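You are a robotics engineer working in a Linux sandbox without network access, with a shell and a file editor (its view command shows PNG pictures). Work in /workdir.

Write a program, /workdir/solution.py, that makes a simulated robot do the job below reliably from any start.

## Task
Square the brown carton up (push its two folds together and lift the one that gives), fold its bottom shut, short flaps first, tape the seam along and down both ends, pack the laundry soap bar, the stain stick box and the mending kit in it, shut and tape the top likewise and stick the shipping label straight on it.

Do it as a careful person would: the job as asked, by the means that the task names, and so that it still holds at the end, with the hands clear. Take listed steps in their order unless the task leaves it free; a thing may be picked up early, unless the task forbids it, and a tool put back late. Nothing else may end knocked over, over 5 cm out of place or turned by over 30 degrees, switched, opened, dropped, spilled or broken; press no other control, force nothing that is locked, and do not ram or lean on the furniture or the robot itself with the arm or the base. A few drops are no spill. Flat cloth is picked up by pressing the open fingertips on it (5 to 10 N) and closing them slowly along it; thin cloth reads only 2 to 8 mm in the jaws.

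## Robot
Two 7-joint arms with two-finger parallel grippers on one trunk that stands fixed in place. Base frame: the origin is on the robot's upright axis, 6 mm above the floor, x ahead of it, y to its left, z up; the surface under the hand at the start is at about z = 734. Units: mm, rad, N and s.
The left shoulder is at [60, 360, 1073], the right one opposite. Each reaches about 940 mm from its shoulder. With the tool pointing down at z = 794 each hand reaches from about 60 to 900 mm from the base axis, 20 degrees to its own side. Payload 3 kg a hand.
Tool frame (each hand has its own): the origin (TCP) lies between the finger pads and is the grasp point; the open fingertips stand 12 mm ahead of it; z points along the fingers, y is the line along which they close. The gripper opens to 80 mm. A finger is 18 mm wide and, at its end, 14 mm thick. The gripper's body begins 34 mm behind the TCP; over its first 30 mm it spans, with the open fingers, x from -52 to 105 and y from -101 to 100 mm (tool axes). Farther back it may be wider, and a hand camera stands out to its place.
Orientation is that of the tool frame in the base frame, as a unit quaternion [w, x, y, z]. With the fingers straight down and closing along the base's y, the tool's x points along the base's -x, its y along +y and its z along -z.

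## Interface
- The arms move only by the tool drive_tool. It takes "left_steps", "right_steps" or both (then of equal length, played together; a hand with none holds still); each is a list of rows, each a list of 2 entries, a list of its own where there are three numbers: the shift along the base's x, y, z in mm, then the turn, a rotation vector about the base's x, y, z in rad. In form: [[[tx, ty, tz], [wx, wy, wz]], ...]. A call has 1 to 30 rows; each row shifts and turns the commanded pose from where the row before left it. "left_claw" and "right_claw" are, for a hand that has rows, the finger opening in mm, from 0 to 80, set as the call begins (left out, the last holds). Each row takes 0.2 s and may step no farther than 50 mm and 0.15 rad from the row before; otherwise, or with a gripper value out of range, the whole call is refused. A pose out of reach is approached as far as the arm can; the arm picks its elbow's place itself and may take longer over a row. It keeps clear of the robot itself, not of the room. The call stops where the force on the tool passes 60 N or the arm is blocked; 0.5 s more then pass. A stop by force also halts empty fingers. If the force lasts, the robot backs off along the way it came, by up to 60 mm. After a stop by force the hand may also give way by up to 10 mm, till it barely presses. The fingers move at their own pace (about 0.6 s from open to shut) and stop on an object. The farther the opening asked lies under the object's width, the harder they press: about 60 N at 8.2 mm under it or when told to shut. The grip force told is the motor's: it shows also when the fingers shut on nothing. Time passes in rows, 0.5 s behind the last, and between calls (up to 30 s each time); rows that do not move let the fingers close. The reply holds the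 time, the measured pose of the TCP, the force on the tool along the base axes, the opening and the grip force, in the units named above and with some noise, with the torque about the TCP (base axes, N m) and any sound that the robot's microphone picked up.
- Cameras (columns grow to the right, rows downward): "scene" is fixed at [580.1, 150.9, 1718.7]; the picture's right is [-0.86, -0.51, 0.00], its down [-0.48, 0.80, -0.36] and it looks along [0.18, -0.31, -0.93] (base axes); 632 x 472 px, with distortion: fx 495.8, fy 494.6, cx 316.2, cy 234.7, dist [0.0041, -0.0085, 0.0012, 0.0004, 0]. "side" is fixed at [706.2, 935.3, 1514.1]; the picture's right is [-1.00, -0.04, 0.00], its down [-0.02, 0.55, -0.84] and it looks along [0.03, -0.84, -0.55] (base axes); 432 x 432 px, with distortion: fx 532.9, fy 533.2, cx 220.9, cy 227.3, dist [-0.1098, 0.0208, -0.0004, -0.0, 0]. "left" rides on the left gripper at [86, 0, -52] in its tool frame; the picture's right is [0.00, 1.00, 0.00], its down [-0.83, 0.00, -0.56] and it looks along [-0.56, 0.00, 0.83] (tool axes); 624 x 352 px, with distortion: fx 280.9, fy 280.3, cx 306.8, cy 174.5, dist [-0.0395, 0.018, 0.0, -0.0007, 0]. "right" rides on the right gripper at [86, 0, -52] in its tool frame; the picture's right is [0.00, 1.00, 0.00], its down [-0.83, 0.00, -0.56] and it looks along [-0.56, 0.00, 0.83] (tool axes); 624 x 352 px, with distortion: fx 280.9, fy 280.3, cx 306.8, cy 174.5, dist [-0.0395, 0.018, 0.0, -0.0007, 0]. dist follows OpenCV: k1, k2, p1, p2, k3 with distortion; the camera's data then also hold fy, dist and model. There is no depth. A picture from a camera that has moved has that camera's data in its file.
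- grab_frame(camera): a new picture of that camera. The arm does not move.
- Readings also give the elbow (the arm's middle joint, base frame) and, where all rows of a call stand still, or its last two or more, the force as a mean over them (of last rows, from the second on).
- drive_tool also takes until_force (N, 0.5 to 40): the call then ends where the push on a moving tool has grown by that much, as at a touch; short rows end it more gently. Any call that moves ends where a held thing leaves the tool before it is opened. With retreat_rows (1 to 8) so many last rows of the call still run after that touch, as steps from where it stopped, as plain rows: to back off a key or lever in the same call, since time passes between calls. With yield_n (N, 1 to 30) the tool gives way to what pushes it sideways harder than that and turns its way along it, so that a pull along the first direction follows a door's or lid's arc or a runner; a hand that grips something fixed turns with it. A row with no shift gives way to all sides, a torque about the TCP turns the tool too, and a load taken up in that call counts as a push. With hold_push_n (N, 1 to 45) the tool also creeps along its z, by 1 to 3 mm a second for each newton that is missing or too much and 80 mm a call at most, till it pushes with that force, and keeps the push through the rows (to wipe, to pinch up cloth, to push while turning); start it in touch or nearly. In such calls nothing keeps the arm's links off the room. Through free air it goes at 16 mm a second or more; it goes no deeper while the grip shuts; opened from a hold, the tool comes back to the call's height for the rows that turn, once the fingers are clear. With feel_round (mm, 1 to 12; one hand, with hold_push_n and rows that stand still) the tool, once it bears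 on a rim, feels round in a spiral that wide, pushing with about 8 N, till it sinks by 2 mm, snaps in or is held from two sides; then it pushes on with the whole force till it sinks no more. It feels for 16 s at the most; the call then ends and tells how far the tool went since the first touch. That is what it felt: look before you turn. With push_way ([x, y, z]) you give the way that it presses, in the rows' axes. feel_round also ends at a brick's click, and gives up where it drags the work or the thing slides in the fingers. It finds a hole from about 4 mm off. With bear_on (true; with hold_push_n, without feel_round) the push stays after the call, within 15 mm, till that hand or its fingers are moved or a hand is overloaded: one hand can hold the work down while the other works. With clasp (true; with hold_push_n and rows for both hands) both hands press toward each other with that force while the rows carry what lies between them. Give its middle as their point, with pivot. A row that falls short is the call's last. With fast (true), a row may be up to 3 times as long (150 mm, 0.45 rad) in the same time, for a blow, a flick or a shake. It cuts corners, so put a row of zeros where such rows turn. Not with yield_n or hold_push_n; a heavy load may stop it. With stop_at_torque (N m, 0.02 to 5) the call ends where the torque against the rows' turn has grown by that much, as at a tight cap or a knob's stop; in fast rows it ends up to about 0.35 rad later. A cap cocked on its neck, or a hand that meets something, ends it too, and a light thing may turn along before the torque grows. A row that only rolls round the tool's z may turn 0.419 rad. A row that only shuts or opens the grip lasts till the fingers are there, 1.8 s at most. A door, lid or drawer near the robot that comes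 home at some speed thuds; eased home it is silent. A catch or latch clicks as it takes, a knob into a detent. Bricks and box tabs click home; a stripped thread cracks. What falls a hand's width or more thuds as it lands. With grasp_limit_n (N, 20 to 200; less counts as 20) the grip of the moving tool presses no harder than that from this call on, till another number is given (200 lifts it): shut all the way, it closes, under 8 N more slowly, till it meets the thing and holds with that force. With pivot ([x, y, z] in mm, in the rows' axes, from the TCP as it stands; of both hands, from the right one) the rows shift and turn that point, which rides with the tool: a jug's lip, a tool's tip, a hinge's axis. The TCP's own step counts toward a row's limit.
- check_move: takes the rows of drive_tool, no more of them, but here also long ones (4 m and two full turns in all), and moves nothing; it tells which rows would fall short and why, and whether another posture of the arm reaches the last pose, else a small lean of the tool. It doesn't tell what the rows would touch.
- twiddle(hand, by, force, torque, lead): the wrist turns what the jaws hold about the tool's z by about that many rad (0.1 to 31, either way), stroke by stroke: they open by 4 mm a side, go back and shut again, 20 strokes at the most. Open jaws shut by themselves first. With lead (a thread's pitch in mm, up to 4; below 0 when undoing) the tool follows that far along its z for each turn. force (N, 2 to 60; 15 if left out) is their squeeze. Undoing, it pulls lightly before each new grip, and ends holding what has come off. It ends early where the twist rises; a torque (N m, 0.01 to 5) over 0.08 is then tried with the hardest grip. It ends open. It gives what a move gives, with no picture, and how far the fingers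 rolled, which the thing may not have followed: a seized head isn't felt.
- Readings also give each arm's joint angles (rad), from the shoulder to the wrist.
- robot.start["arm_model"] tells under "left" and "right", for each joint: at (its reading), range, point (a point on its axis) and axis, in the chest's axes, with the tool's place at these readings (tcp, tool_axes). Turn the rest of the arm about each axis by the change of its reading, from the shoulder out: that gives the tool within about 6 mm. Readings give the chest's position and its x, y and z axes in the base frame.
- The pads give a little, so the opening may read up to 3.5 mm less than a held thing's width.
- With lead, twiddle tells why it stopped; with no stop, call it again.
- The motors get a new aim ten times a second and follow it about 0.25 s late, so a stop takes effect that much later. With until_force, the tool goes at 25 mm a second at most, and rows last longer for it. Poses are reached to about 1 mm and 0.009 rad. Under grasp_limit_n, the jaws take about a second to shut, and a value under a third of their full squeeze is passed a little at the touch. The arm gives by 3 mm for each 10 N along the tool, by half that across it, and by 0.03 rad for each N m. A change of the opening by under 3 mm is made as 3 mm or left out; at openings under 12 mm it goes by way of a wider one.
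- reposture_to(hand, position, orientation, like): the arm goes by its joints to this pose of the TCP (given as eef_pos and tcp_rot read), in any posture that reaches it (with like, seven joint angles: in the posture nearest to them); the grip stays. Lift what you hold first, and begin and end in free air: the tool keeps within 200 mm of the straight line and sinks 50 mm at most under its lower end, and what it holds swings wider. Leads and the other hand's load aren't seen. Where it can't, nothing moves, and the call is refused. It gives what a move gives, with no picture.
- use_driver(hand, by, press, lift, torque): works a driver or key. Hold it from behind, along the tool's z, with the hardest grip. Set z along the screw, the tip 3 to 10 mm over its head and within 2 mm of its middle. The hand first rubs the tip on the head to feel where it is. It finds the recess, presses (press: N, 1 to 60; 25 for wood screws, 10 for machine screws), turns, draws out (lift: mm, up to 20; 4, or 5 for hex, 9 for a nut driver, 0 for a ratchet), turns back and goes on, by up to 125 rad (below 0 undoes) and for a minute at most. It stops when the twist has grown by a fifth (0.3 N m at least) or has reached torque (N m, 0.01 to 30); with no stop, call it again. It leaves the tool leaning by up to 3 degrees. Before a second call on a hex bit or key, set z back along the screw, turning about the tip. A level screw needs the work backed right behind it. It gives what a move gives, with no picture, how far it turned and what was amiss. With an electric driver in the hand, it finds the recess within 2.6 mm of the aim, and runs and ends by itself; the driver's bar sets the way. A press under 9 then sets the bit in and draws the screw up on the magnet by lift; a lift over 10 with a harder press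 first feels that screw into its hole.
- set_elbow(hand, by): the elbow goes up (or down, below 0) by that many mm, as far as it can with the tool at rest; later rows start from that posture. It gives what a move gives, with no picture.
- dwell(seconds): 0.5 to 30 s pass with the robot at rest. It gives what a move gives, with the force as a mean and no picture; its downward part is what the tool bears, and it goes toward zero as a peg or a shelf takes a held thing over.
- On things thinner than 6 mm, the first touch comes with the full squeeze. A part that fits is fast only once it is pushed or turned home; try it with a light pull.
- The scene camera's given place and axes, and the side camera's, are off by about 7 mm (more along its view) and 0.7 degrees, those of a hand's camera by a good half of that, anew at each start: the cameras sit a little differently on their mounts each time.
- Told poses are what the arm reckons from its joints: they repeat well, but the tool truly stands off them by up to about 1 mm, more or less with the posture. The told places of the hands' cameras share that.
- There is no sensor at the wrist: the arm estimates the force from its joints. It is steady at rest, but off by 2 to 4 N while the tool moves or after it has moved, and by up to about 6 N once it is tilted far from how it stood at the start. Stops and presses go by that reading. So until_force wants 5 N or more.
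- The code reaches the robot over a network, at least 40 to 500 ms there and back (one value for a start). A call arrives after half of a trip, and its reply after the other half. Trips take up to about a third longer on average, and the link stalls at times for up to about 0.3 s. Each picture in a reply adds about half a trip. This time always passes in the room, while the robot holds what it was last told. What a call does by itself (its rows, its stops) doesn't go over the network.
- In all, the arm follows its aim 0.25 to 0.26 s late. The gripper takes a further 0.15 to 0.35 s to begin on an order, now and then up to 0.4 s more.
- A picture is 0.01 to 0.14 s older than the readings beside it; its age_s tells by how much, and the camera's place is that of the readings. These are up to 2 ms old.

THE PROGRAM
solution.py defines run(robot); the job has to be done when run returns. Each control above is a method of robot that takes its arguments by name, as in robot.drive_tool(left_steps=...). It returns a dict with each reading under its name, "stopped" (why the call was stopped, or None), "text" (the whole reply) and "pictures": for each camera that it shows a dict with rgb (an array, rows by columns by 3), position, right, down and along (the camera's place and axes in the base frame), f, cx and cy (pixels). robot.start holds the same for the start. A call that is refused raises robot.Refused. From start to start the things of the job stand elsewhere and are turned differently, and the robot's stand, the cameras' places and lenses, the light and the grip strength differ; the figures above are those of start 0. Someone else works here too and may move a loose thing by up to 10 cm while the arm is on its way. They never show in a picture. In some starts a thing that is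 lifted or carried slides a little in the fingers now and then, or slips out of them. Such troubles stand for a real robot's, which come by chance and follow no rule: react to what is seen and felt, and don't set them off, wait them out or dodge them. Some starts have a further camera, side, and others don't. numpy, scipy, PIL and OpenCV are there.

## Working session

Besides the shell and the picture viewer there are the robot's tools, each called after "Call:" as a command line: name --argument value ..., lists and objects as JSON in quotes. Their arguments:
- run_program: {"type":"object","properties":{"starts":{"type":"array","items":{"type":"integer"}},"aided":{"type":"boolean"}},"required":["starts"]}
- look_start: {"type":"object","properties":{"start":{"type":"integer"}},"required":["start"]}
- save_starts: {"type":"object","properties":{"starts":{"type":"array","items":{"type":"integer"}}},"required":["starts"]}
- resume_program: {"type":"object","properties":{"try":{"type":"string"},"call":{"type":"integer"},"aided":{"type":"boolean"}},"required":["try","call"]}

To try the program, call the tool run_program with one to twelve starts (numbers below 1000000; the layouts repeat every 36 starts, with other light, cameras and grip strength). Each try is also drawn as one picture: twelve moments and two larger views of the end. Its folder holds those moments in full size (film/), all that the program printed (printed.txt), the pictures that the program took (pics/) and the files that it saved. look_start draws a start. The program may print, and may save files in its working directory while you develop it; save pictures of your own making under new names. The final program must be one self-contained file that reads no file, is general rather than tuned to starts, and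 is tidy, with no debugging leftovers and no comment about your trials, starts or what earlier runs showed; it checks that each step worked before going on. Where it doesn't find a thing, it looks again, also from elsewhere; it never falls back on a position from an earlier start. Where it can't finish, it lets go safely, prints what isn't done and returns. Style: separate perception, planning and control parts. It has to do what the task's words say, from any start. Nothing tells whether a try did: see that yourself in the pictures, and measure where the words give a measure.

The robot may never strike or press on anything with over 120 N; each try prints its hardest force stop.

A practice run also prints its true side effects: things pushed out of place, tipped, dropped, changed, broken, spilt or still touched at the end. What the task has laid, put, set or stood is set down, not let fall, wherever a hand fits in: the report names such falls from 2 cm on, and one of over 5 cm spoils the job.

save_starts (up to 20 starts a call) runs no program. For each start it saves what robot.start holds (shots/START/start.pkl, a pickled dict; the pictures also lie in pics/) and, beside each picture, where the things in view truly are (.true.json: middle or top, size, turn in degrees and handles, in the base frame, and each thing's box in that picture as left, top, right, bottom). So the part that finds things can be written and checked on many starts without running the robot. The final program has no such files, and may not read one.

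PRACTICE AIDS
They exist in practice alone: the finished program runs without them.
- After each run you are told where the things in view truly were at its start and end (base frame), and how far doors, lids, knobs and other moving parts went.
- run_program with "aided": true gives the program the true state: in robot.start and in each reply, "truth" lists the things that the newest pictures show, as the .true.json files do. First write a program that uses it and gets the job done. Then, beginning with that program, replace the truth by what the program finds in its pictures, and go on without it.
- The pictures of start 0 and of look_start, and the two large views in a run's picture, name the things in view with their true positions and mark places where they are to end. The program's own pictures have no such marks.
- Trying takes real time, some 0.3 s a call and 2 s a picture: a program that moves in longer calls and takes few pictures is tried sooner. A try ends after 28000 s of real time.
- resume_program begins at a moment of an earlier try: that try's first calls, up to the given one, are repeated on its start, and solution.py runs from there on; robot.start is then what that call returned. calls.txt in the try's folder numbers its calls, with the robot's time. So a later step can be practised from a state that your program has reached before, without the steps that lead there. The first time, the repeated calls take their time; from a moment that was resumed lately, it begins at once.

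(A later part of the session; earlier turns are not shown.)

```bash
cd /workdir && cat src/20_poses.py && sed -n 190,375p src/25_plan.py
```

```text
# ----------------------------------------------------------------------------
# Planning I: the hands' poses for each step, in the frame of the thing handled
# ----------------------------------------------------------------------------

def sin(degrees):
    return np.sin(rad(degrees))


def cos(degrees):
    return np.cos(rad(degrees))


def tip(point, z, x):
    """The tool's pose with the middle between its fingertips at that point."""
    return Pose(point - FINGERTIP * unit(z), axes(z, x))


def at_left_fold(x, y, z, lean):
    """The edges of both fingertips at a point of the left fold."""
    outward = vec(0, cos(lean), -sin(lean))
    return tip(vec(x, y, z) + 9 * outward, vec(0, -sin(lean), -cos(lean)), outward)


def at_right_fold(x, y, z, lean):
    """The open hand over the carton, the pad edge of its outer finger at a point of the right fold."""
    return tip(vec(x, y + 40 * cos(lean), z + 40 * sin(lean)), vec(0, sin(lean), -cos(lean)), -X)


def raising(x, angle, slide, off=0.):
    """Both hands on the folds with the end walls at that angle; the carton slides right as it opens."""
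    squeeze = np.interp(angle, (2, 15, 30), (10, 6, 2))
    lean = np.clip(angle - 50, 8, 30)
    height = np.interp(angle, (6, 15), (1, 2.5)) + 17 * sin(lean)
    inward, up = squeeze * unit((240 + 170 * cos(angle), 170 * sin(angle)))
    shift = -Y * slide * np.interp(angle, (15, 50), (0, 1))
    left = at_left_fold(x, LEFT_FOLD - squeeze + 3 * sin(angle) ** 4 - max(height - 8, 0) * cos(angle), height, lean)
    right = at_right_fold(x, -120 - 170 * cos(angle) - 4 * sin(angle) + inward,
                          2 + 170 * sin(angle) - .7 * up + 4 * sin(angle) ** 4, 15)
    return {"left": left + shift + off * Y, "right": right + shift + off * -Y}


def racking(x, angle, off=0., clear=None):
    """The right hand hooked over the tube's upper right corner, its inner finger pressing on top or clear of it."""
    press = np.interp(angle, (70, 85, 100, 112, 135), (6, 17, 17, 10, 6)) if clear is None else -clear
    return at_right_fold(x, -123 - 170 * cos(angle) - off, 8 + 170 * sin(angle) - press, 3)


def backing(x, angle, off=0.):
    """The left hand as a stop for the tube's foot, giving way to the wall that comes over it."""
    return raising(x, min(angle, 80), 0, off)["left"] + Y * np.interp(angle, (83, 100), (0, 26))


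def clasping(hand, half):
    """Flat fingertips on the face at that distance along y, the camera toward z."""
    return tip(Y * SIDE[hand] * half, -Y * SIDE[hand], Z)


def tumbling(start, goal, size, way, lift):
    """The poses of a box's middle during a quarter turn about its y axis, just above the table."""
    return [start.toward(goal, part) @ Pose(Z * (lift + (size[2] * cos(90 * part) + size[0] * sin(90 * part)) / 2),
                                            turn(Y * way * part * np.pi / 2)) for part in np.linspace(0, 1, 7)]


def on_short_flap(hand, facing, height, angle):
    """The open hand beyond the carton's end, its inner finger on the short flap."""
    radius = np.interp(angle, (-25, 0, 90), (64, 58, 42))
    x = 122 - radius * sin(angle) + 9 * cos(angle) + 47
    z = height - 6 + radius * cos(angle) + 4 * sin(angle)
    return tip(vec(SIDE[hand] * x, -12 * facing, z), vec(0, facing * sin(12), -cos(12)), Y * facing)


def on_long_flap(hand, height, angle, radius=55, lean=25):
    side = SIDE[hand]
    outward, normal = vec(0, side * cos(lean), -sin(lean)), vec(0, side * cos(angle), sin(angle))
    point = vec(0, side * (85 - radius * sin(angle)), height - 3 + radius * cos(angle))
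    return tip(point + normal * (4 + 8 * abs(normal @ outward)), vec(0, -side * sin(lean), -cos(lean)), outward)


def pinching_flap(side, facing, height):
    return tip(vec(0, side * 87, height + 57), -Z, X * facing)


def straddling(z):
    """The open hand with a finger on each long flap, near the seam's near end."""
    return tip(vec(-85, 0, z), vec(sin(12), 0, -cos(12)), -X)


def steadying(hand, z, lean=14):
    """The open hand on the long flap of its own side, leaning out of the seam's way."""
    side = SIDE[hand]
    return tip(vec(-20, side * 73, z - 2 + 9 * sin(lean)), vec(0, -side * sin(lean), -cos(lean)), side * Y)


def holding_gun(back, lean):
    return Pose(GUN_GRASP - back * X, axes(vec(sin(lean), 0, -cos(lean)), -X))


def twisted(hold, angle):
    return Pose(hold.p, turn(Z * rad(angle)) @ hold.R)


def swinging_gun(angle, facing, lean, side=1):
    """The fingers on the handle's end, raised by that angle about the gun's head; side is -1 with the plate up."""
    return Pose((155 - 293 * cos(angle), -18 * side, 293 * sin(angle)), axes(vec(sin(lean), 0, -cos(lean)), facing * X))


def gun_flip(gun, place, facing, lean):
    """The ways by which a gun lying plate up is raised till it hangs, and laid at the place on its other side."""
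    raising_way = [flat(*gun.p[:2], place.p[2], gun.yaw) @ swinging_gun(angle, facing, lean, -1) for angle in np.linspace(6, 66, 7)]
    laying_way = [place @ swinging_gun(angle, -facing, min(.6 * angle, 42)) for angle in np.linspace(90, 6.2, 9)]
    return raising_way + [raising_way[-1] + 85 * Z], [laying_way[0] + 60 * Z] + laying_way


def gun_at(x, z, tilt, y=0.):
    """The gun with its roller at that point, its handle tilted from upright toward the near end."""
    rotation = turn(-Y * rad(tilt)) @ np.c_[-Z, X, -Y]
    return Pose(vec(x, y, z) - rotation @ GUN_ROLLER, rotation)


# The roller's way: x, height over the shut top, the gun's tilt and, where it is off the seam, y.
# The approach lays the gun's side plate against the long wall, which undoes any sag of the gun in the fingers.
TAPE_APPROACH = [(80, -45, 0, -210), (80, -45, 0, -119), (153, -45, 0, -135), (150, -37, 0)]
TAPE_TWISTS = (0, .7, 1.4, 2.1, 2.8, 3.6, 4.5, 6, 8, 10, 12, 15, 18, 22, 26, 30, 35)
TAPE_UP = [(136, -37, 0), (136, -3, 0)]
TAPE_OVER = [(136, 12, 0), (134, 30, 4), (116, 30, 10)]
TAPE_ON = [(115, 7, 10), (86, 7, 10)]
TAPE_ALONG = [(-100, 7, 12), (-120, 7, 30)]
TAPE_ROUND = [(-132, 7, 41), (-144, 12, 42), (-143, 1, 55), (-141, -6, 68)]
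TAPE_DOWN = [(-134, -9, 68), (-131, -11, 68), (-131, -44, 68)]
TAPE_CUT = [(-130, -44, 41), (-129, -44, 37), (-126, -44, 35), (-122, -43, 33)]
TAPE_LEAVE = [(-160, -35, 38), (-165, -20, 20), (-165, -20, 20, -140), (-60, -20, 20, -210)]


def pinching_label(x, z, slope, swing):
    """The fingers on the faces of the label's sloping end, the hand swung aside in that end's plane."""
    return tip(vec(x, 0, z), vec(cos(slope), 0, -sin(slope)) * cos(swing) + Y * sin(swing), Y)


def peeling(swing):
    way = [(-85, 10), (-56, 4), (-37, 8.5), (-37, 18), (-42, 48), (-57, 98)]
    return [pinching_label(x - 6 * abs(sin(swing)), FEEDER_HEIGHT + z, 30, swing) for x, z in way]


def label_root(swing):
    """Where the label's pinched end joins its body, in the tool's frame."""
    return pinching_label(-17, 0, 0, swing).inverse()


def laying(swing):
    """The label's far edge touches down first; the hand then swings about that edge."""
    way = [(48, 35, 25), (48, 35, -3), (35, 40, 0), (25, 47, 0), (15, 55, 0), (7, 60, 0), (1, 62, 0)]
    return [pinching_label(LABEL_LONG / 2 - 80 * cos(rise) - 17 * cos(slope), 80 * sin(rise) + 17 * sin(slope) + up,
                           slope, swing) for rise, slope, up in way]


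STOW_LEAN = 8


def holding_good(name, lean):
    """The hand on a good that reaches out under the camera, as near its middle as the carton's wall allows."""
    length, _, height = GOODS[name]
    overhang, depth = (22, 0) if name == SOAP else (41 - (height - 7) * max(sin(STOW_LEAN - lean), 0), 7)
    return Pose((overhang - length / 2, 0, height - depth), axes(vec(-sin(lean), 0, -cos(lean)), X))


def eyeing_good(name):
    """The hand over a good, turned as for the grip and tilted so that its camera looks down on it."""
    return tip(vec(-45, 0, GOODS[name][2] + 90), vec(sin(20), 0, -cos(20)), X)


def in_carton(x, roll, z):
    """The hand in the open carton; it leans toward its camera to fit between the long walls."""
    y = np.interp(z, (100, 130, 187, 205), (39, 38, 37, 30))
    return Pose((x, y, z), turn(-Y * rad(roll)) @ axes(vec(0, sin(STOW_LEAN), -cos(STOW_LEAN)), -Y))


def stowing(name, count, hand):
    """The hand's way down to where it lets a good go after count others.

    The goods keep to the middle, out of the short flaps' way: the second is brought up to the first from the
    side, and the third lies on both.
    """
    first = {STICK: [(15, 12, 130), (21, 12, 88), (21, 12, 40)], SOAP: [(13, 10, 130), (18, 10, 88), (18, 10, 44)]}
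    second = [(-9, 0, 150), (-29, -16, 76), (-20, -5, 56)]
    third = [(-8, 0, 130), (-4, 0, 88), (-4, 0, 68)]
    (entry, roll, _), *_ = inside = (first.get(name), second, third)[count]
    way = [(entry, roll, z) for z in (265, 205, 187)] + inside
    return [in_carton(SIDE[hand] * x, SIDE[hand] * roll, z) for x, roll, z in way]


def gathering(edge):
    """The hand's way down to just above a good whose outer edge lies at that x, and the jaws' gap that reaches it."""
    x = np.sign(edge) * 18
    return [in_carton(x / 2, 0, z) for z in (265, 205, 187, 130)] + [in_carton(x, 0, 63)], min(2 * abs(edge) - 72, 80)


PUSH_PLAY = 10


def pressing(point, yaw, slant=0 * X):
    return tip(point, slant - Z, -vec(cos(yaw), sin(yaw), 0))


def pushing(name, way, flip, lean):
    """The fingertips behind a good that is to slide that way, in its axes, and the gap that spreads them along its face."""
    ahead = vec(cos(way), sin(way), 0)
    depth, breadth = np.abs([ahead, np.cross(Z, ahead)]) @ GOODS[name]
    point = 4 * Z - ahead * (depth / 2 + 9 + 25 * max(sin(lean), 0) + PUSH_PLAY)
    return pressing(point, way + flip, -sin(lean) * ahead), max(breadth - 36, 6)


def toppling(top, way, yaw, slant):
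    """The fingertips sweep through the top of a thing that stands on a narrow face."""
    return [pressing(top + reach * way, yaw, slant) for reach in (-62, 22)]


# Both hands' first looks: x, half the distance between the hands, their turn inward and their tilt.
SURVEY = [(400, 270, 0, 0), (520, 240, 45, 12), (640, 210, 85, 0)]
# Looks for a missing thing: the shift from where it is expected, azimuth, pitch and distance.
SEARCH = [((0, 0), 0, 70, 330), ((0, 0), -50, 60, 380), ((0, 0), 50, 60, 380), ((-150, 0), 0, 85, 420),
          ((0, 200), 0, 70, 420), ((0, -200), 0, 70, 420), ((150, 0), -20, 60, 420)]


def viewing(target, azimuth, pitch, distance):
    along = vec(cos(azimuth) * cos(pitch), sin(azimuth) * cos(pitch), -sin(pitch))
    return Pose(target - distance * along, axes(along, vec(-sin(azimuth), cos(azimuth), 0))) @ CAMERA.inverse()
    return np.where(value > 0, 3 * np.maximum(1 - value / wanted, 0) ** 2, np.inf)


class Planner:
    """Chooses, among the ways of doing a step, one within reach and clear of the other things."""

    TUBE = vec(2 * HALF_TUBE, 2 * HALF_LONG, 2 * HALF_WIDE)
    STANDING = vec(2 * HALF_LONG, 2 * HALF_WIDE, OPEN_HEIGHT)

    def __init__(self, start, scene):
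        self.arms = {hand: Arm(start, hand) for hand in HANDS}
        self.scene = scene

    def _room(self, centres, radii, obstacles, floor=True):
        gaps = [box.distance(centres) for box in obstacles] + [centres[..., 2] - self.scene.table + (20 if floor else 1e3)]
        return (np.min(gaps, 0) - radii).min(-1)

    def _hand_room(self, stroke, places, rotations, obstacles, floor=True):
        """The clearance of a hand and its load at each of the poses."""
        def centres(balls):
            return places[..., None, :] + balls[:, :3] @ np.swapaxes(rotations, -1, -2)

        if stroke.hand is None:
            return self._room(centres(stroke.load), stroke.load[:, 3], obstacles, floor=False)
        light = np.r_[finger_balls(stroke.gap), stroke.load]
        return np.minimum(self._room(centres(light), light[:, 3], obstacles, floor=False),
                          self._room(centres(HAND_BALLS), HAND_BALLS[:, 3], obstacles, floor))

    def _arm_cost(self, strokes, obstacles):
        costs = np.zeros(len(strokes))
        for hand, arm in self.arms.items():
            own = [k for k, stroke in enumerate(strokes) if stroke.hand == hand]
            if own:
                postures, slack = arm.follow(*stacked([strokes[k].poses for k in own]))
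                room = self._room(arm.wrist_balls(postures), 62, obstacles).min(1)
                costs[own] = shortfall(slack - .03, .4) + shortfall(room, 25)
        return costs

    def choose(self, options, strokes_of, obstacles, cost_of=lambda option: 0, room=20, least=0):
        """The option that costs least, counting tight clearance and tight reach, as a plan; or None."""
        options = list(options)
        costs = np.array([cost_of(option) for option in options], float)
        plans = {k: strokes_of(options[k]) for k in np.flatnonzero(np.isfinite(costs))}

        def charge(batch, cost_of_strokes):
            for number in range(len(plans[batch[0]])):
                batch = [k for k in batch if np.isfinite(costs[k])]
                if batch:
                    costs[batch] += cost_of_strokes([plans[k][number] for k in batch])

        def hand_cost(strokes):
            ways = stacked([stroke.poses for stroke in strokes])
            return shortfall(self._hand_room(strokes[0], *ways, obstacles).min(1) - least, room)

        if plans:
            charge(list(plans), hand_cost)
        order, done, best = np.argsort(costs), 0, np.inf
        while done < len(order) and costs[order[done]] < best - .3:
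            charge(order[done:done + 150], lambda strokes: self._arm_cost(strokes, obstacles))
            done += 150
            best = costs[order[:done]].min()
        if not np.isfinite(best):
            return None
        winner = order[np.argmin(costs[order[:done]])]
        return Plan(options[winner], plans[winner])

    def _body_room(self, stroke, postures, obstacles):
        """The clearance of the hand, its load and the arm in each of the postures."""
        arm = self.arms[stroke.hand]
        places, rotations, _, _ = arm.forward(postures)
        low = np.r_[[(0, 0, 0, FINGERTIP)], stroke.load]
        heights = places[:, 2:] + rotations[:, 2] @ low[:, :3].T - low[:, 3] - self.scene.table
        return np.min([self._hand_room(stroke, places, rotations, obstacles), heights.min(1),
                       self._room(arm.wrist_balls(postures), 56, obstacles)], 0)

    def route(self, stroke, start, joints, obstacles):
        """A way up, across and down to the stroke's first pose, and the posture wanted before going down.

        The way across is lifted to clear the things, and bent toward the shoulder to stay within reach.
        """
        arm, goal = self.arms[stroke.hand], stroke.poses[0]
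        wanted = arm.follow(*stacked([stroke.poses]))[0][0, 0]
        parts = np.r_[0, 0, np.linspace(0, 1, 13), 1, 1]
        seeds = joints + np.outer(parts, wanted - joints)
        rotations = arm.forward(seeds)[1]
        rotations[:3], rotations[-3:] = start.R, goal.R
        lifts, bends = np.array(list(itertools.product(range(0, 401, 25), (0, 60, 140))), float).T
        line = start.p + np.outer(parts, goal.p - start.p)
        inward = np.outer(np.sqrt(4 * parts * (1 - parts)), unit((arm.points[1] - line.mean(0)) * (1, 1, 0)))
        places = line + bends[:, None, None] * inward
        places[:, 2:-2, 2] = np.maximum(places[:, 2:-2, 2], min(start.p[2], goal.p[2]) + lifts[:, None])
        places[:, [1, -2]] = (places[:, [0, -1]] + places[:, [2, -3]]) / 2
        postures, slack = arm.solve(places.reshape(-1, 3), np.tile(rotations, (len(lifts), 1, 1)), np.tile(seeds, (len(lifts), 1)), 20)
        room = self._body_room(stroke, postures, obstacles).reshape(len(lifts), -1)
        postures, slack = postures.reshape(len(lifts), -1, 7), slack.reshape(len(lifts), -1)
        sweep = np.linalg.norm((goal.p - start.p)[:2]) + 100 * np.linalg.norm(rotvec(goal.R @ start.R.T))
        needed = np.minimum(30, np.minimum(room[0, 0] + .3 * sweep * parts, room[0, -1] + .3 * sweep * (1 - parts)))
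        cost = (lifts + bends) / 400 + np.maximum(needed - room, 0).max(1) / 15 + np.maximum(-room, 0).max(1)
        best = np.argmin(cost + 3 * (slack < 0).sum(1) + .3 * (slack < .1).sum(1))
        return [Pose(p, R) for p, R in zip(places[best, 2:-2], rotations[2:-2])], postures[best, -3]

    def can_swing(self, stroke, joints, wanted, obstacles):
        """Whether the arm can go by its joints from one posture to the other without touching anything."""
        room = self._body_room(stroke, np.linspace(joints, wanted, 15), obstacles)
        return room.min() > min(25, room[0] - 3, room[-1] - 3)

    def viewpoint(self, hand, target, azimuths, pitch, distance, obstacles):
        """A stroke to where the hand's camera sees the target, or None; earlier azimuths are preferred."""
        plan = self.choose(itertools.product(range(len(azimuths)), (0, 12, -12, 24), (1, 1.2, 1.45)),
                           lambda o: [Stroke(hand, [viewing(target, azimuths[o[0]], pitch + o[1], distance * o[2])])],
                           obstacles, lambda o: o[0] / 4 + abs(o[1]) / 30 + 2 * o[2], room=50)
        return plan and plan.strokes[0]

    def table_touch(self, is_bare):
        """Where a hand can feel the table's height."""
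        spots = [pose for pose in self._places([0], (200, 400), 40)
                 if self.scene.overhang(pose, (70, 70)) < 0 and is_bare(pose(block((-25, 0, 25), (-25, 0, 25), [0])))]
        return self.choose(itertools.product(HANDS, spots), lambda o: [Stroke(o[0], [pressing(o[1].p, 0)], 14)],
                           self.scene.obstacles(), lambda o: self._distance(o[0], o[1].p) / 500, least=12)

    def dragging_carton(self, shift):
        """The press on the flat carton by which it is drawn along the table."""
        carton = self.scene.poses[CARTON]
        plan = self.choose(itertools.product(HANDS, range(-120, 61, 30)),
                           lambda o: [Stroke(o[0], [carton @ pressing(vec(0, -60, 14) + part * shift, o[1]) for part in (0, 1)], 50)],
                           self.scene.obstacles(CARTON), lambda o: abs(o[1]) / 200)
        return plan and Plan((carton @ Pose(shift), 14), plan.strokes)

    def _squaring_strokes(self, carton, x, slide):
        stages = [raising(x, 2, slide, 16)] + [raising(x, angle, slide) for angle in (15, 33, 50, 65, 80)]
        tube = carton @ Pose(-Y * slide)
        return [Stroke("left", [carton @ stage["left"] for stage in stages] + [tube @ backing(x, 100)], 36),
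                Stroke("right", [carton @ stage["right"] for stage in stages] + [tube @ racking(x, 135)])]

    def squaring(self, shifts, without=()):
        """How far the flat carton is shifted first, where the hands push its folds, and how far it slides as it opens."""
        carton = self.scene.poses[CARTON]
        sheet, middle = vec(2 * HALF_TUBE, LEFT_FOLD - RIGHT_FOLD, 0), Pose(Y * (LEFT_FOLD + RIGHT_FOLD) / 2)

        def strokes_of(option):
            shift, x, slide = option
            tube = carton @ Pose(shift - Y * slide)
            return ([Stroke(None, [carton @ Pose(part * shift) @ middle for part in (.5, 1)], load=edge_balls(sheet - (10, 10, 0), 10))]
                    + self._squaring_strokes(carton @ Pose(shift), x, slide)
                    + self._tumble_strokes(tube, tube, self.TUBE, *self.TUBE_GRIPS[0]))

        def cost_of(option):
            shift, x, slide = option
            pose = carton @ Pose(shift)
            shifting = 1 + np.linalg.norm(shift) / 150 + shortfall(80 - self.scene.overhang(pose @ middle, sheet), 50)
            return abs(x) / 40 + slide / 150 + (shifting if shift.any() else 0)

        return self.choose(itertools.product(shifts, (0, -12, 12), (100, 130, 160)), strokes_of,
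                           self.scene.obstacles(CARTON, *without), cost_of, room=10, least=5)

    def making_room(self):
        """The fewest loose things that have to be moved aside for squaring, and the plan for squaring then."""
        shifts = [vec(x, y, 0) for x in range(-120, 41, 20) for y in range(-60, 21, 10)]
        for count in range(5):
            for without in itertools.combinations((GUN, *GOODS), count):
                plan = self.squaring(shifts, without)
                if plan:
                    return without, plan
        raise Failure("there is no room to square the carton")

    def room_left_by(self, name, pose, strokes):
        """The clearance that a thing at that pose leaves to the strokes."""
        boxes = [Box(pose, *shape) for shape in self.scene.shapes[name]]
        return min(self._hand_room(stroke, *stacked([stroke.poses]), boxes, floor=False).min() for stroke in strokes)

    def _places(self, yaws, reach=(120, 150), pitch=30):
        """Poses on the table round the carton's present place."""
        x, y, _ = self.scene.poses[CARTON].p
        return [flat(x + dx, y + dy, self.scene.table, rad(yaw)) for dx in np.arange(-reach[0], reach[0] + 1, pitch)
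                for dy in np.arange(-reach[1], reach[1] + 1, pitch) for yaw in yaws]

    def _place_cost(self, pose, size):
        return (shortfall(22 - self.scene.overhang(pose, size), 35)
                + np.linalg.norm(pose.p - self.scene.poses[CARTON].p) / 600)

    def _footprint(self, *poses):
        return Stroke(None, poses, load=edge_balls(self.STANDING * (1, 1, 0), 20))

    def _distance(self, hand, point):
        return np.linalg.norm((point - self.arms[hand].points[1])[:2])
```

```bash
cd /workdir && cat src/30_control.py | sed -n 1,235p
```

```text
# ----------------------------------------------------------------------------
# Control: moving the arms, and pointing their cameras
# ----------------------------------------------------------------------------

class Stopped(Failure):
    """A move was stopped by force."""


class FellShort(Failure):
    """A hand did not get to its goal."""


class Missing(Failure):
    """A thing was not found on the table."""


class Slipped(Failure):
    """A held thing left the fingers."""


def along(way, part):
    place = part * (len(way) - 1)
    k = min(int(place), len(way) - 2)
    return way[k].toward(way[k + 1], place - k)


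def rows_between(start, goal, step, twist):
    return max(np.linalg.norm(goal.p - start.p) / step, np.linalg.norm(rotvec(goal.R @ start.R.T)) / twist)


class Arms:
    """Drives the hands through poses and keeps the latest readings."""

    STIFFNESS = 3.

    def __init__(self, robot, planner):
        self.robot, self.planner, self.scene = robot, planner, planner.scene
        self.reading = robot.start
        self.aim = {hand: self.pose(hand) for hand in HANDS}
        self.heard = ""

    def pose(self, hand):
        w, x, y, z = self.reading[hand + "_tcp_rot"]
        return Pose(self.reading[hand + "_eef_pos"], Rotation.from_quat((x, y, z, w)).as_matrix())

    def force(self, hand):
        return vec(*self.reading[hand + "_force"])

    def joints(self, hand):
        return vec(*self.reading[hand + "_joint angles"])

    def gap(self, hand):
        return self.reading[hand + "_finger_gap"]

    def squeeze(self, hand):
        """The grip's force; a small one is read several times, as it is hardly above the noise."""
        forces = [self.reading[hand + "_grasp_force"]]
        while np.mean(forces) < 3 and len(forces) < 7:
            self.wait(.5)
            forces.append(self.reading[hand + "_grasp_force"])
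        return np.mean(forces)

    def holds(self, hand):
        return 10 < self.gap(hand) < 70 and self.squeeze(hand) > .45

    def idle(self):
        """The hands that neither hold nor press anything."""
        return [hand for hand in HANDS
                if self.gap(hand) > 3 and self.reading[hand + "_grasp_force"] < 3 and np.linalg.norm(self.force(hand)) < 9]

    def sounds(self):
        """What was heard since this was last asked."""
        heard, self.heard = self.heard, ""
        return heard

    def _note(self, reading):
        self.reading = reading
        self.heard += " ".join(line for line in reading["text"].splitlines() if line.startswith("heard"))

    def _on_aim(self, hand):
        return rows_between(self.pose(hand), self.aim[hand], 7 + .7 * np.linalg.norm(self.force(hand)), .12) < 1

    def move(self, ways, step=45., twist=.14, rest=0, jaws=None, tries=15, **options):
        """Takes the hands together through their poses; tells whether until_force ended the move."""
        passed = {hand: [self.pose(hand) if "until_force" in options else self.aim[hand]] for hand in ways}
        for goals in zip(*ways.values()):
            count = max(rows_between(passed[hand][-1], goal, step, twist) for hand, goal in zip(ways, goals))
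            parts = np.linspace(0, 1, max(int(np.ceil(count - 1e-3)), 1) + 1)[1:]
            for hand, goal in zip(ways, goals):
                passed[hand] += [passed[hand][-1].toward(goal, part) for part in parts]
        rows = {hand: [[(b.p - a.p).tolist(), rotvec(b.R @ a.R.T).tolist()] for a, b in zip(poses, poses[1:])]
                + [[[0, 0, 0], [0, 0, 0]]] * rest for hand, poses in passed.items()}
        options.update({hand + "_claw": float(gap) for hand, gap in (jaws or {}).items()})
        for first in range(0, max(map(len, rows.values())), 30):
            self._note(self.robot.drive_tool(**{hand + "_steps": rows[hand][first:first + 30] for hand in ways}, **options))
            self.aim.update({hand: poses[:first + 31][-1] for hand, poses in passed.items()})
            reason = self.reading["stopped"]
            halts = dict(re.findall(r"(left|right) hand out of reach.*?row (\d+)", self.reading["text"]))
            if reason:
                self.aim.update({hand: self.pose(hand) for hand in HANDS})
                if "left the tool" not in reason:
                    if "until_force" in options:
                        return True
                    raise Stopped(reason)
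                halts = {hand: row for row in re.findall(r"in row (\d+)", reason) for hand in ways}
                if not (halts and any(map(self.holds, ways))):
                    raise Slipped(reason)
            if halts:
                row = first + min(map(int, halts.values()))
                goals = {hand: poses[:row + 1][-1] for hand, poses in passed.items()}
                self.aim.update(goals, **{hand: self.pose(hand) for hand in halts})
                if not tries or not (reason or all(rows_between(self.aim[hand], goals[hand], 20, .15) < 1 for hand in ways)):
                    raise FellShort("a hand fell short of its goal")
                left = {hand: [goals[hand]] * bool(reason) + poses[row + 1:] for hand, poses in passed.items()}
                return all(left.values()) and self.move(left, step, twist, rest, tries=tries - 1, **options)
            self.aim.update({hand: self.pose(hand) for hand in ways if not self._on_aim(hand)})
        return False

    def go(self, hand, *poses, **options):
        return self.move({hand: poses}, **options)

    def shift(self, hands, by, **options):
        return self.move({hand: [self.aim[hand] + by] for hand in hands}, **options)

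    def jaws(self, hand, gap, limit=200):
        self.go(hand, self.aim[hand], jaws={hand: gap}, rest=2, grasp_limit_n=limit)

    def _exact_gap(self, hand):
        """Short moves of the jaws are whole millimetres, so how they are rounded tells the gap finely."""
        gap = self.gap(hand)
        for move, doubt in ((5, .18), (-5, .09), (5, .045), (-5, .02)):
            self.jaws(hand, gap + move - .5)
            moved = round(self.gap(hand) - gap)
            gap += moved + (-doubt if moved == move else doubt)
        return gap

    def open_in_step(self, hand, wide):
        """Long moves of the jaws end anywhere: repeats them till the gap lies just over a whole millimetre."""
        for _ in range(40):
            if abs(wrap(self.gap(hand) - .22, 1)) < .28 and abs(wrap(self._exact_gap(hand) - .22, 1)) < .095:
                return
            for opening in (76, 14, wide):
                self.jaws(hand, opening)

    def grip_lightly(self, hand, width):
        """Centres a box between the jaws and closes them by less than the millimetre that brings the full squeeze."""
        for play in (2.6, 1.6, .6, .6):
            self.jaws(hand, width + play)
            askew = play == 1.6 and self.squeeze(hand) > 1
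            self.jaws(hand, width + 7)
            if askew:
                return
        self.jaws(hand, width + wrap(self._exact_gap(hand) - .56, 1))

    def wait(self, seconds):
        for _ in range(int(np.ceil(seconds / 30))):
            self._note(self.robot.dwell(seconds=max(seconds / np.ceil(seconds / 30), .5)))

    def press(self, hand, force, reach):
        """Goes down in small steps, from just above a thing, until it bears that force."""
        free, start = self.force(hand)[2], self.aim[hand].p[2]
        while self.force(hand)[2] - free < force:
            if start - self.aim[hand].p[2] >= reach:
                return False
            self.shift([hand], -Z * max((force + free - self.force(hand)[2]) / self.STIFFNESS, .7), rest=2)
        return True

    def _reposture(self, hand, pose, joints):
        x, y, z, w = Rotation.from_matrix(pose.R).as_quat()
        with contextlib.suppress(self.robot.Refused):
            self._note(self.robot.reposture_to(hand=hand, position=pose.p.tolist(), orientation=[w, x, y, z], like=joints.tolist()))
            self.aim[hand] = self.pose(hand)

    def swing_elbow(self, hand):
        """Swings the elbow to its place for taping, in steps so small that the hand stays where it is."""
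        pose, angles = self.aim[hand], (self.joints(hand)[2], self.planner.ELBOWS[hand])
        for angle in np.linspace(*angles, int(np.ptp(angles) / .35 + 1.7))[1:]:
            joints, slack = self.planner.arms[hand].swung(self.joints(hand)[None], angle)
            if slack[0] > .15:
                self._reposture(hand, pose, joints[0])

    def obstacles(self, moving, without=()):
        """The things on the table and the hands that stand still."""
        shapes = (((-55, -101, -260), (60, 101, -37)), ((0, -20, -90), (114, 20, -50)), ((-9, -55, -40), (9, 55, 12)))
        return self.scene.obstacles(*without) + [Box(self.aim[hand], *shape) for hand in HANDS if hand not in moving for shape in shapes]

    def _cross(self, strokes, without, twist, jaws):
        """Follows the planned routes, and then takes the planned postures where there is room to."""
        obstacles = self.obstacles(strokes, without)
        routes = {hand: self.planner.route(stroke, self.aim[hand], self.joints(hand), obstacles) for hand, stroke in strokes.items()}
        count = max(sum(rows_between(a, b, 42, .93 * twist) for a, b in zip(way, way[1:])) for way, _ in routes.values())
        parts = np.linspace(0, 1, int(count) + 2)
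        self.move({hand: [along(way, part) for part in parts] for hand, (way, _) in routes.items()}, 49, 1.06 * twist, jaws=jaws)
        for hand, (way, wanted) in routes.items():
            joints = self.joints(hand)
            if np.abs(joints - wanted).max() > .5 and self.planner.can_swing(strokes[hand], joints, wanted, self.obstacles([hand], without)):
                self._reposture(hand, way[-1], wanted)

    def travel(self, *strokes, above=0., without=(), twist=.14, open_jaws=True):
        """Takes hands through free air to the start of their strokes, or that far above it; an idle hand makes way."""
        strokes = {stroke.hand: stroke._replace(poses=[stroke.poses[0] + Z * above, *stroke.poses]) for stroke in strokes}
        for hand in self.idle():
            if np.linalg.norm(self.aim[hand].p - self.parking(hand).poses[0].p) > 30:
                strokes.setdefault(hand, self.parking(hand))
        try:
            self._cross(strokes, without, twist, {hand: stroke.gap for hand, stroke in strokes.items() if open_jaws})
        except FellShort:
            for hand, stroke in strokes.items():
                self._cross({hand: stroke._replace(poses=self.parking(hand).poses)}, without, twist, {})
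            for hand, stroke in strokes.items():
                self._cross({hand: stroke}, without, twist, {})
        goals = {hand: stroke.poses[:1] for hand, stroke in strokes.items()}
        self.move(goals, 30, rest=2)
        astray = {hand: self.pose(hand) for hand in goals if rows_between(self.pose(hand), self.aim[hand], 2, .02) > 1}
        if astray:
            self.aim.update(astray)
            self.move(goals, rest=1)

    def set_down(self, stroke, name):
        """Puts the held thing down at the stroke's pose and opens the jaws to the stroke's gap."""
        self.travel(stroke, above=50, without=[name], twist=.11, open_jaws=False)
        self.go(stroke.hand, stroke.poses[0] + 14 * Z, step=12, rest=1)
        self.go(stroke.hand, stroke.poses[0] + -1 * Z, step=3, until_force=14)
        self.jaws(stroke.hand, stroke.gap)
        self.shift([stroke.hand], 90 * Z, step=25)

    def parking(self, hand):
        return Stroke(hand, [Pose((380, {"left": 460, "right": -600}[hand], self.scene.table + 330), DOWN)])

    def park(self):
        self.travel(*map(self.parking, HANDS))
```

```bash
cd /workdir && N=70 ./lg 104_start115 'square' | cut -c1-190; ls runs/104_start115 | head -30
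```

```text
=== STEP 1 square the carton up call 17 real 47s cpu 9s
     making_room -> (() ([-20.  20.   0.] 0 160)) 2s
[18] 41s _cross |l 380,459,1064 F-1,0,-1 |r 543,-298,811 F1,0,-0 g49.9
[19] 43s travel |l 380,459,1064 F-1,-0,-1 |r 543,-296,811 F1,0,-1 g49.9
[20] 47s drag |r 544,-296,764 F0,-1,0 g49.9
[21] 48s press |r 544,-296,760 F0,-0,1 g49.9
[22] 49s press |r 544,-296,759 F-0,-0,9 g49.9
[23] 51s press |r 544,-296,759 F-2,-1,14 g49.9
[24] 52s press |r 544,-296,759 F-3,-1,16 g49.9
[25] 54s drag |r 526,-279,759 F5,-3,15 g50.2/1.9
[26] 55s drag |r 522,-278,822 F1,-1,-0 g49.9
[27] 60s _cross |l 443,-88,998 F-2,0,1 |r 380,-600,1065 F0,0,0
[28] 63s travel |l 442,-89,997 F-1,1,1 |r 379,-601,1064 F1,0,0
[29] snap<look PIC left carto:537,-233,735/-87 bw=178 lw=2 rw=2
[30] 68s _cross |l 381,458,1065 F-2,1,-0 |r 462,-488,997 F0,-0,-0
[31] 70s travel |l 381,460,1065 F-1,0,-0 |r 462,-488,997 F0,-0,0
[32] snap<look PIC right carto:537,-233,735/-87 bw=178 lw=2
     track carton -> 536.9,-234.2,3.2 
     track tape gun -> 607.0,-587.0,6.0 
     track stain stick box -> 524.7,76.9,177.6 
     track laundry soap bar -> 468.5,-1.6,158.4 
     track mending kit -> 614.6,-24.5,156.2 
     making_room -> (() ([ 0. 20.  0.] 0 160)) 
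[33] 76s _cross |r 540,-295,812 F-0,-1,1 g49.9
[34] 77s travel |r 540,-295,811 F-0,-0,1 g49.9
[35] 80s drag |r 540,-294,763 F0,0,2 g49.9
[36] 82s press |r 541,-294,759 F0,-1,4 g49.9
[37] 83s press |r 541,-294,759 F-3,0,12 g49.9
[38] 85s press |r 541,-294,759 F-4,0,14 g49.9
[39] 86s press |r 541,-294,759 F-5,0,17 g49.9
[40] 87s drag |r 541,-276,759 F-1,-4,12 g50.2/2.6
[41] 89s drag |r 538,-274,823 F0,-0,-0 g49.9
[42] 94s _cross |l 458,-86,997 F-3,1,-1 |r 379,-601,1064 F1,1,0
[43] 95s travel |l 458,-85,997 F-3,-0,-0 |r 379,-600,1064 F1,-0,0
[44] snap<look PIC left carto:537,-231,735/-87 bw=178 lw=2
[45] 100s _cross |l 380,459,1064 F-1,-2,-0 |r 480,-484,996 F1,0,1
[46] 101s travel |l 380,459,1064 F-1,-1,-0 |r 480,-484,996 F1,0,1
[47] snap<look PIC right carto:537,-231,735/-87 bw=178 lw=2
     track carton -> 536.6,-232.6,3.3 
     track tape gun -> 606.9,-587.0,6.1 
     track stain stick box -> 524.9,77.1,177.0 
     track laundry soap bar -> 468.4,-1.2,158.5 
     track mending kit -> 614.6,-24.3,156.2 
     making_room -> (() ([ 0. 20.  0.] 0 160)) 
[48] 107s _cross |r 540,-293,810 F-0,-0,2 g49.9
[49] 108s travel |r 540,-293,810 F0,-0,1 g49.9
[50] 111s drag |r 540,-292,763 F1,0,-0 g49.9
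[51] 113s press |r 540,-292,759 F1,0,2 g49.9
[52] 114s press |r 541,-292,759 F-2,0,11 g49.9
[53] 116s press |r 541,-292,759 F-3,0,14 g49.9
[54] 117s press |r 541,-292,759 F-4,0,16 g49.9
[55] 118s drag |r 541,-274,759 F-0,-4,13 g50.5/2.3
[56] 120s drag |r 539,-272,823 F1,0,-1 g49.9
[57] 125s _cross |l 457,-83,998 F-1,-1,-1 |r 380,-599,1064 F0,0,1
[58] 127s travel |l 458,-84,998 F-1,0,-0 |r 379,-600,1064 F0,0,1
[59] snap<look PIC left carto:537,-230,735/-87 bw=178 lw=2
[60] 133s _cross |l 382,458,1065 F-1,-0,1 |r 479,-483,996 F0,1,-0
[61] 135s travel |l 380,459,1065 F-0,-0,1 |r 479,-482,996 F0,1,0
[62] snap<look PIC right carto:537,-230,735/-87 bw=178 lw=2
     track carton -> 536.6,-230.9,3.4 
     track tape gun -> 606.7,-586.5,6.0 
     track stain stick box -> 524.9,76.9,176.9 
     track laundry soap bar -> 468.4,-1.5,158.5 
     track mending kit -> 614.5,-24.5,156.1 
     making_room -> (() ([ 0. 20.  0.] 0 160)) 
[63] 140s _cross |r 540,-291,811 F0,0,0 g49.9
[64] 142s travel |r 540,-291,811 F0,0,0 g49.9
[65] 145s drag |r 540,-291,764 F0,-0,1 g49.9
[66] 146s press |r 541,-291,759 F1,-0,2 g49.9
[67] 148s press |r 541,-291,759 F-2,0,11 g49.9
calls.txt
film
film.png
log.txt
pics
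printed.txt
solution.py
state0.pkl
state1.pkl
v003.pkl
v003.png
v004.pkl
v004.png
v007.pkl
v007.png
v008.pkl
v008.png
v011.pkl
v011.png
v012.pkl
v012.png
v029.pkl
v029.png
v032.pkl
v032.png
v044.pkl
v044.png
v047.pkl
v047.png
v059.pkl
```

```bash
cd /workdir && cat tools/pp.py | head -60; cat build | head -50; sed -n 375,690p src/25_plan.py | sed -n '/def _grip_stroke/,$p'
```

```text
import sys,time; sys.path[:0]=['/workdir/tools']
from data import *
for f in ('00_head','10_vision','20_poses','25_plan'): exec(open(f'/workdir/src/{f}.py').read())
np.set_printoptions(precision=2,suppress=True,linewidth=170)
import os; WHY=int(os.environ.get('WHY',0)); exec(open('/workdir/dev/why.py').read())
LAY=pickle.load(open('/workdir/dev/layouts.pkl','rb'))
def setup(s):
    st,T=start(s); l=LAY[s]; sc=Scene(); sc.table=l['table']; sc.top=l['top']
    sc.poses={CARTON:flat(*l['carton']),GUN:flat(*l['gun']),LABEL:flat(*l['label']),BOARD:flat(*l['board']),**{n:flat(*v) for n,v in l['goods'].items()}}
    for n in (CARTON,LABEL): sc.poses[n]=flat(*sc.poses[n].p,wrap(sc.poses[n].yaw,np.pi))
    return sc,Planner(st,sc)
def rate(P,plan,obs):
    if plan is None: return 'NONE'
    sl=[];ro=[]
    for s in plan.strokes:
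        p,R=stacked([s.poses]); ro.append(P._hand_room(s,p,R,obs).min())
        if s.hand: q,m=P.arms[s.hand].follow(p,R); sl.append(m[0]); ro.append(P._room(P.arms[s.hand].wrist_balls(q),56,obs).min())
    return '' if min(sl)>.24 and min(ro)>9 else f'[{min(sl):.2f} {min(ro):.0f}]'.replace('0.','.')
ps=lambda p:f'{p.p[0]:.0f},{p.p[1]:.0f},{np.degrees(p.yaw):.0f}'
def test(s):
    sc,P=setup(s); o=[f'{s:2d}']; t0=time.time(); ob=lambda *a: sc.obstacles(CARTON,*a)
    try:
        wo,q=P.making_room(); o+=['sq',str(q.option[0][:2]),str(q.option[1:]),*[w[:4].upper() for w in wo],rate(P,q,ob(*wo))]
        for n in wo:
            if n==GUN: sc.poses[n]=P.gun_aside(q.strokes).option
            else: sc.poses[n]=P.dragging_aside(n,q.strokes).option[0]
        if q.option[0].any(): d=P.dragging_carton(q.option[0]); o+=['d'+d.strokes[0].hand[0],rate(P,d,ob())]
        c=sc.poses[CARTON]; sc.set_carton(c@Pose(q.option[0]-Y*(q.option[2]-10)),P.TUBE)
        q=P.standing_up(); o+=['up',rate(P,q,ob())]; sc.set_carton(q.option[0]@flat(0,0,0,np.pi/2),P.STANDING)
        q=P.taping_place(OPEN_HEIGHT); o+=['T',rate(P,q,ob())]; T=q.option; o+=[ps(T)]
        q=P.turning(T,OPEN_HEIGHT); o+=['t',rate(P,q,ob())]; sc.set_carton(T,P.STANDING)
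        q=P.gun_grip(); o+=['g',rate(P,q,sc.obstacles(GUN)),f'{np.degrees(np.arcsin(q.option.R[0,2])):.0f}']
        q=P.flipping(0); o+=['f',rate(P,q,ob())]; sc.set_carton(q.option[0],P.STANDING[::-1])
        q=P.flipping(1,q.option[1]); o+=[rate(P,q,ob())]; sc.set_carton(q.option[0],P.STANDING)
        q=P.packing_place(); o+=['P',rate(P,q,ob())]; T,h=q.option; o+=[h[0].upper()]
        q=P.turning(T,SHUT_HEIGHT); o+=['t',rate(P,q,ob())]; sc.set_carton(T,P.STANDING)
        left=list(GOODS)
        while left:
            c=[n for n in left if n!=KIT or len(left)==1]
            n=next((n for n in c if P.good_grip(h,n)),None)
            if n: o+=[n[:1]+rate(P,P.good_grip(h,n),sc.obstacles(n))]
            else:
                n=c[0]; q=P.dragging_free(h,n); o+=[n[:1]+'DRAG'+rate(P,q,sc.obstacles(n))]
            left.remove(n); del sc.poses[n]
        q=P.taping_place(SHUT_HEIGHT); o+=['T',rate(P,q,ob())]; T=q.option
        q=P.turning(T,SHUT_HEIGHT); o+=['t',rate(P,q,ob())]; sc.set_carton(T,P.STANDING)
        q=P.labelling(); o+=['L',rate(P,q,ob(LABEL))]; o+=[str(q.option)]; q=P.smoothing(P.label_spot()); o+=['s',q.option[0][0],rate(P,q,ob())]
    except (AttributeError,Failure) as e: o+=['!!',str(e)[:30]]
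    return ' '.join(x for x in o if x)+f' {time.time()-t0:.0f}s'
if __name__=='__main__':
    from multiprocessing import Pool
    with Pool(1 if WHY else 2) as p:
        for l in p.imap(test,[int(a) for a in sys.argv[1:]] or range(36)): print(l,flush=True)
#!/usr/bin/env python3
"""build [final] [last=N] [from=RUNPREFIX:STEP] [extra=file]"""
import sys,glob,pickle
a=dict(x.split('=') if '=' in x else (x,1) for x in sys.argv[1:])
s=''.join(open(f).read() for f in sorted(glob.glob('/workdir/src/*.py')))
if 'final' not in a:
    R=None
    if 'from' in a:
        r,k=a['from'].split(':'); d=glob.glob(f'/workdir/runs/{r}')+glob.glob(f'/workdir/runs/{r}*'); R=pickle.load(open(f'{d[0]}/state{k}.pkl','rb')); print('resume',d[0].split('/')[-1],'call',R['call'])
    s+=f"\n\narray=np.array\nRESUME={R!r}\nLAST={a.get('last',99)}\nWHY=0\nTRACE={open('/workdir/dev/trace.txt').read().split()!r}\n"
    s+=f"WATCH={a.get('watch')!r}\n"
    if 'extra' in a: s+=open(a['extra']).read()
    s+=open('/workdir/dev/hooks.py').read()
compile(s,'solution.py','exec'); open('/workdir/solution.py','w').write(s)
    def _grip_stroke(self, hand, name, pose, end, lean, play):
        pose = pose @ flat(0, 0, 0, end)
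        way = [eyeing_good(name)] + [holding_good(name, lean) + Z * up for up in (40, 0)]
        return Stroke(hand, [pose @ step for step in way], GOODS[name][1] + play)

    def good_grip(self, hand, name):
        return self.choose(self.GRIPS[name], lambda o: [self._grip_stroke(hand, name, self.scene.poses[name], *o)],
                           self.scene.obstacles(name), lambda o: -o[1] / 15 - o[2] / 20, room=10, least=4)

    def toppling(self, name):
        """How a thing that stands on a narrow face is pushed over, if possible onto its usual one."""
        pose = self.scene.poses[name]
        middle = pose(*GUN_HUB[:2], GUN_GRASP[2]) if name == GUN else pose(Z * GOODS[name] / 2)
        top = middle + .66 * Z * (middle[2] - self.scene.table)
        obstacles = self.scene.obstacles(name)
        rooms = {side: self._room(middle - 75 * side * pose.R.T[2:], 0, obstacles, floor=False) for side in (1, -1)}
        costs = {side: (side < 0) + max(50 - room, 0) / 15 if name == GUN else max(110 - room, 0) / 15 for side, room in rooms.items()}

        def strokes_of(option):
            side, hand, yaw, slant = option
            return [Stroke(hand, toppling(top, -side * pose.R[:, 2], yaw, slant), 14)]

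        sides = [side for side, cost in costs.items() if name != GUN or cost < 3]
        return self.choose(itertools.product(sides, HANDS, range(-90, 91, 30), slants(20, 40)), strokes_of, obstacles,
                           lambda o: costs[o[0]] + np.linalg.norm(o[3]))

    def dragging_free(self, packer, name):
        """How a good that the packing hand cannot take is drawn to where it can."""
        return self._dragging(name, self.GRIPS[name][::2], lambda pose, grip: [self._grip_stroke(packer, name, pose, *grip)],
                              lambda pose, grip: -grip[1] / 30)

    def dragging_gun(self):
        """How a gun that cannot be taken where it has fallen is drawn to where both ends of its handle can."""
        def strokes_there(gun, _):
            ends = [Pose(gun(GUN_GRASP + X * x), turn(Z * gun.yaw) @ DOWN) for x in (25, -120)]
            return [Stroke("right", [end + shift for end in ends for shift in (25 * end.R[:, 1], -25 * end.R[:, 1])])]

        return self._dragging(GUN, [None], strokes_there, lambda gun, _: abs(gun.yaw) / 2)

    def dragging_aside(self, name, strokes):
        """How a good is drawn out of the way of the strokes."""
        return self._dragging(name, [None], lambda pose, _: [],
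                              lambda pose, _: shortfall(self.room_left_by(name, pose, strokes) - 12, 10))

    def _dragging(self, name, variants, strokes_there, cost_there):
        """Gives the thing's goal and the force with which it is pressed down on its way there.

        A good is pushed from behind if that will do. Else the thing is pressed on and drawn: straight, else turned on
        its way; at last it may nudge the goods along.
        """
        pose = self.scene.poses[name]
        if name == GUN:
            size, outline, spots = vec(200, 120, 56), GUN_BALLS - (0, 0, 0, 18), vec((20, -5, 0), (20, -28, 0), (20, 35, 0), (80, -15, 0))
            if abs(pose.R[2, 2]) < .5:
                size[2], spots = pose(GUN_BALLS[0, :3])[2] + 53 - self.scene.table, GUN_BALLS[:1, :3]
        else:
            size, outline, spots = GOODS[name], edge_balls(GOODS[name] * (1, 1, 0), 10), block((0, -24, 24), [0], [0])

        def strokes_of(option):
            goal, variant = option
            return [Stroke(None, [pose.toward(goal, part) for part in np.linspace(.2, 1, 5)], load=outline)] + strokes_there(goal, variant)

        def cost_of(option):
            goal, variant = option
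            return np.linalg.norm(goal.p - pose.p) / 80 + cost_there(goal, variant) + shortfall(-self.scene.overhang(goal, size), 15)

        def press_of(option):
            hand, yaw, slant, spot = option
            press = pose.inverse() @ pressing(vec(*pose(spot)[:2], self.scene.table + size[2]), yaw, slant)
            return [Stroke(hand, [pose.toward(plan.option[0], part) @ press for part in (0, .5, 1)], 14)]

        def press_cost(option):
            _, yaw, slant, spot = option
            return abs(yaw) / 300 + 1.3 * slant.any() + np.linalg.norm(spot - spots[0]) / 30

        def push_of(option):
            goal, variant, hand, *manner = option
            push, gap = pushing(name, *manner)
            return [Stroke(hand, [pose @ push, goal @ push + PUSH_PLAY * unit(goal.p - pose.p)], gap)] + strokes_of((goal, variant))

        for ways in () if name == GUN else ((90, 270), (0, 180)):
            manners = itertools.product(variants, HANDS, ways, (0, 180), (-8, 0, 12))
            pushes = [(pose @ Pose(length * vec(cos(way), sin(way), 0)), variant, hand, way, flip, lean)
                      for variant, hand, way, flip, lean in manners for length in range(30, 181, 30)]
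            if plan := self.choose(pushes, push_of, self.scene.obstacles(name), lambda o: cost_of(o[:2]) + o[5] / 10, room=18, least=4):
                return Plan((plan.option[0], 0), plan.strokes[:1])
        places = [pose.p + length * vec(cos(way), sin(way), 0) for length in range(30, 271, 30) for way in range(0, 360, 15)]
        presses = list(itertools.product(HANDS, range(-180, 180, 20), slants(13), spots))
        for without, turns in itertools.product(([name], [name, *GOODS]), ([0], [-.7, .7])):
            goals = [Pose(place, turn(Z * angle) @ pose.R) for place in places for angle in turns]
            obstacles = self.scene.obstacles(*without)
            plan = self.choose(itertools.product(goals, variants), strokes_of, obstacles, cost_of, room=18)
            press = plan and self.choose(presses, press_of, obstacles, press_cost)
            if press:
                return Plan((plan.option[0], 12 if name == GUN else 6), press.strokes)
        return None

    def label_spot(self):
        return self.scene.poses[CARTON] @ Pose((0, 44, SHUT_HEIGHT))

    def labelling(self):
        """How far the left hand is swung aside as it peels and lays the label."""
        def strokes_of(swing):
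            return [Stroke("left", [self.scene.poses[LABEL] @ pose for pose in peeling(swing)]
                           + [self.label_spot() @ pose for pose in laying(swing)], 24)]

        return self.choose(range(-45, 46, 15), strokes_of, self.scene.obstacles(CARTON, LABEL), lambda swing: abs(swing) / 60)

    def steadying_beside(self, obstacles):
        """Where the right hand holds the shut carton down while the left one is over it."""
        top = self.scene.poses[CARTON] + Z * SHUT_HEIGHT
        return self.choose(itertools.product(range(20, 101, 40), (30, 45, 60)),
                           lambda o: [Stroke("right", [top @ (steadying("right", up, o[1]) + o[0] * X) for up in (40, 0)])],
                           obstacles, room=60)

    def smoothing(self, label):
        """Which hand presses the laid label down, piece by piece."""
        def strokes_of(option):
            hand, lean = option
            slant = sin(lean) * unit(-label.local(self.arms[hand].points[1]) * (1, 1, 0))
            return [Stroke(hand, [label @ pressing(X * x, 0, slant) for x in (38, 0, -25, -45)], 24)]

        return self.choose(itertools.product(HANDS, (0, 15)), strokes_of, self.scene.obstacles(CARTON), lambda o: o[1] / 15)
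```

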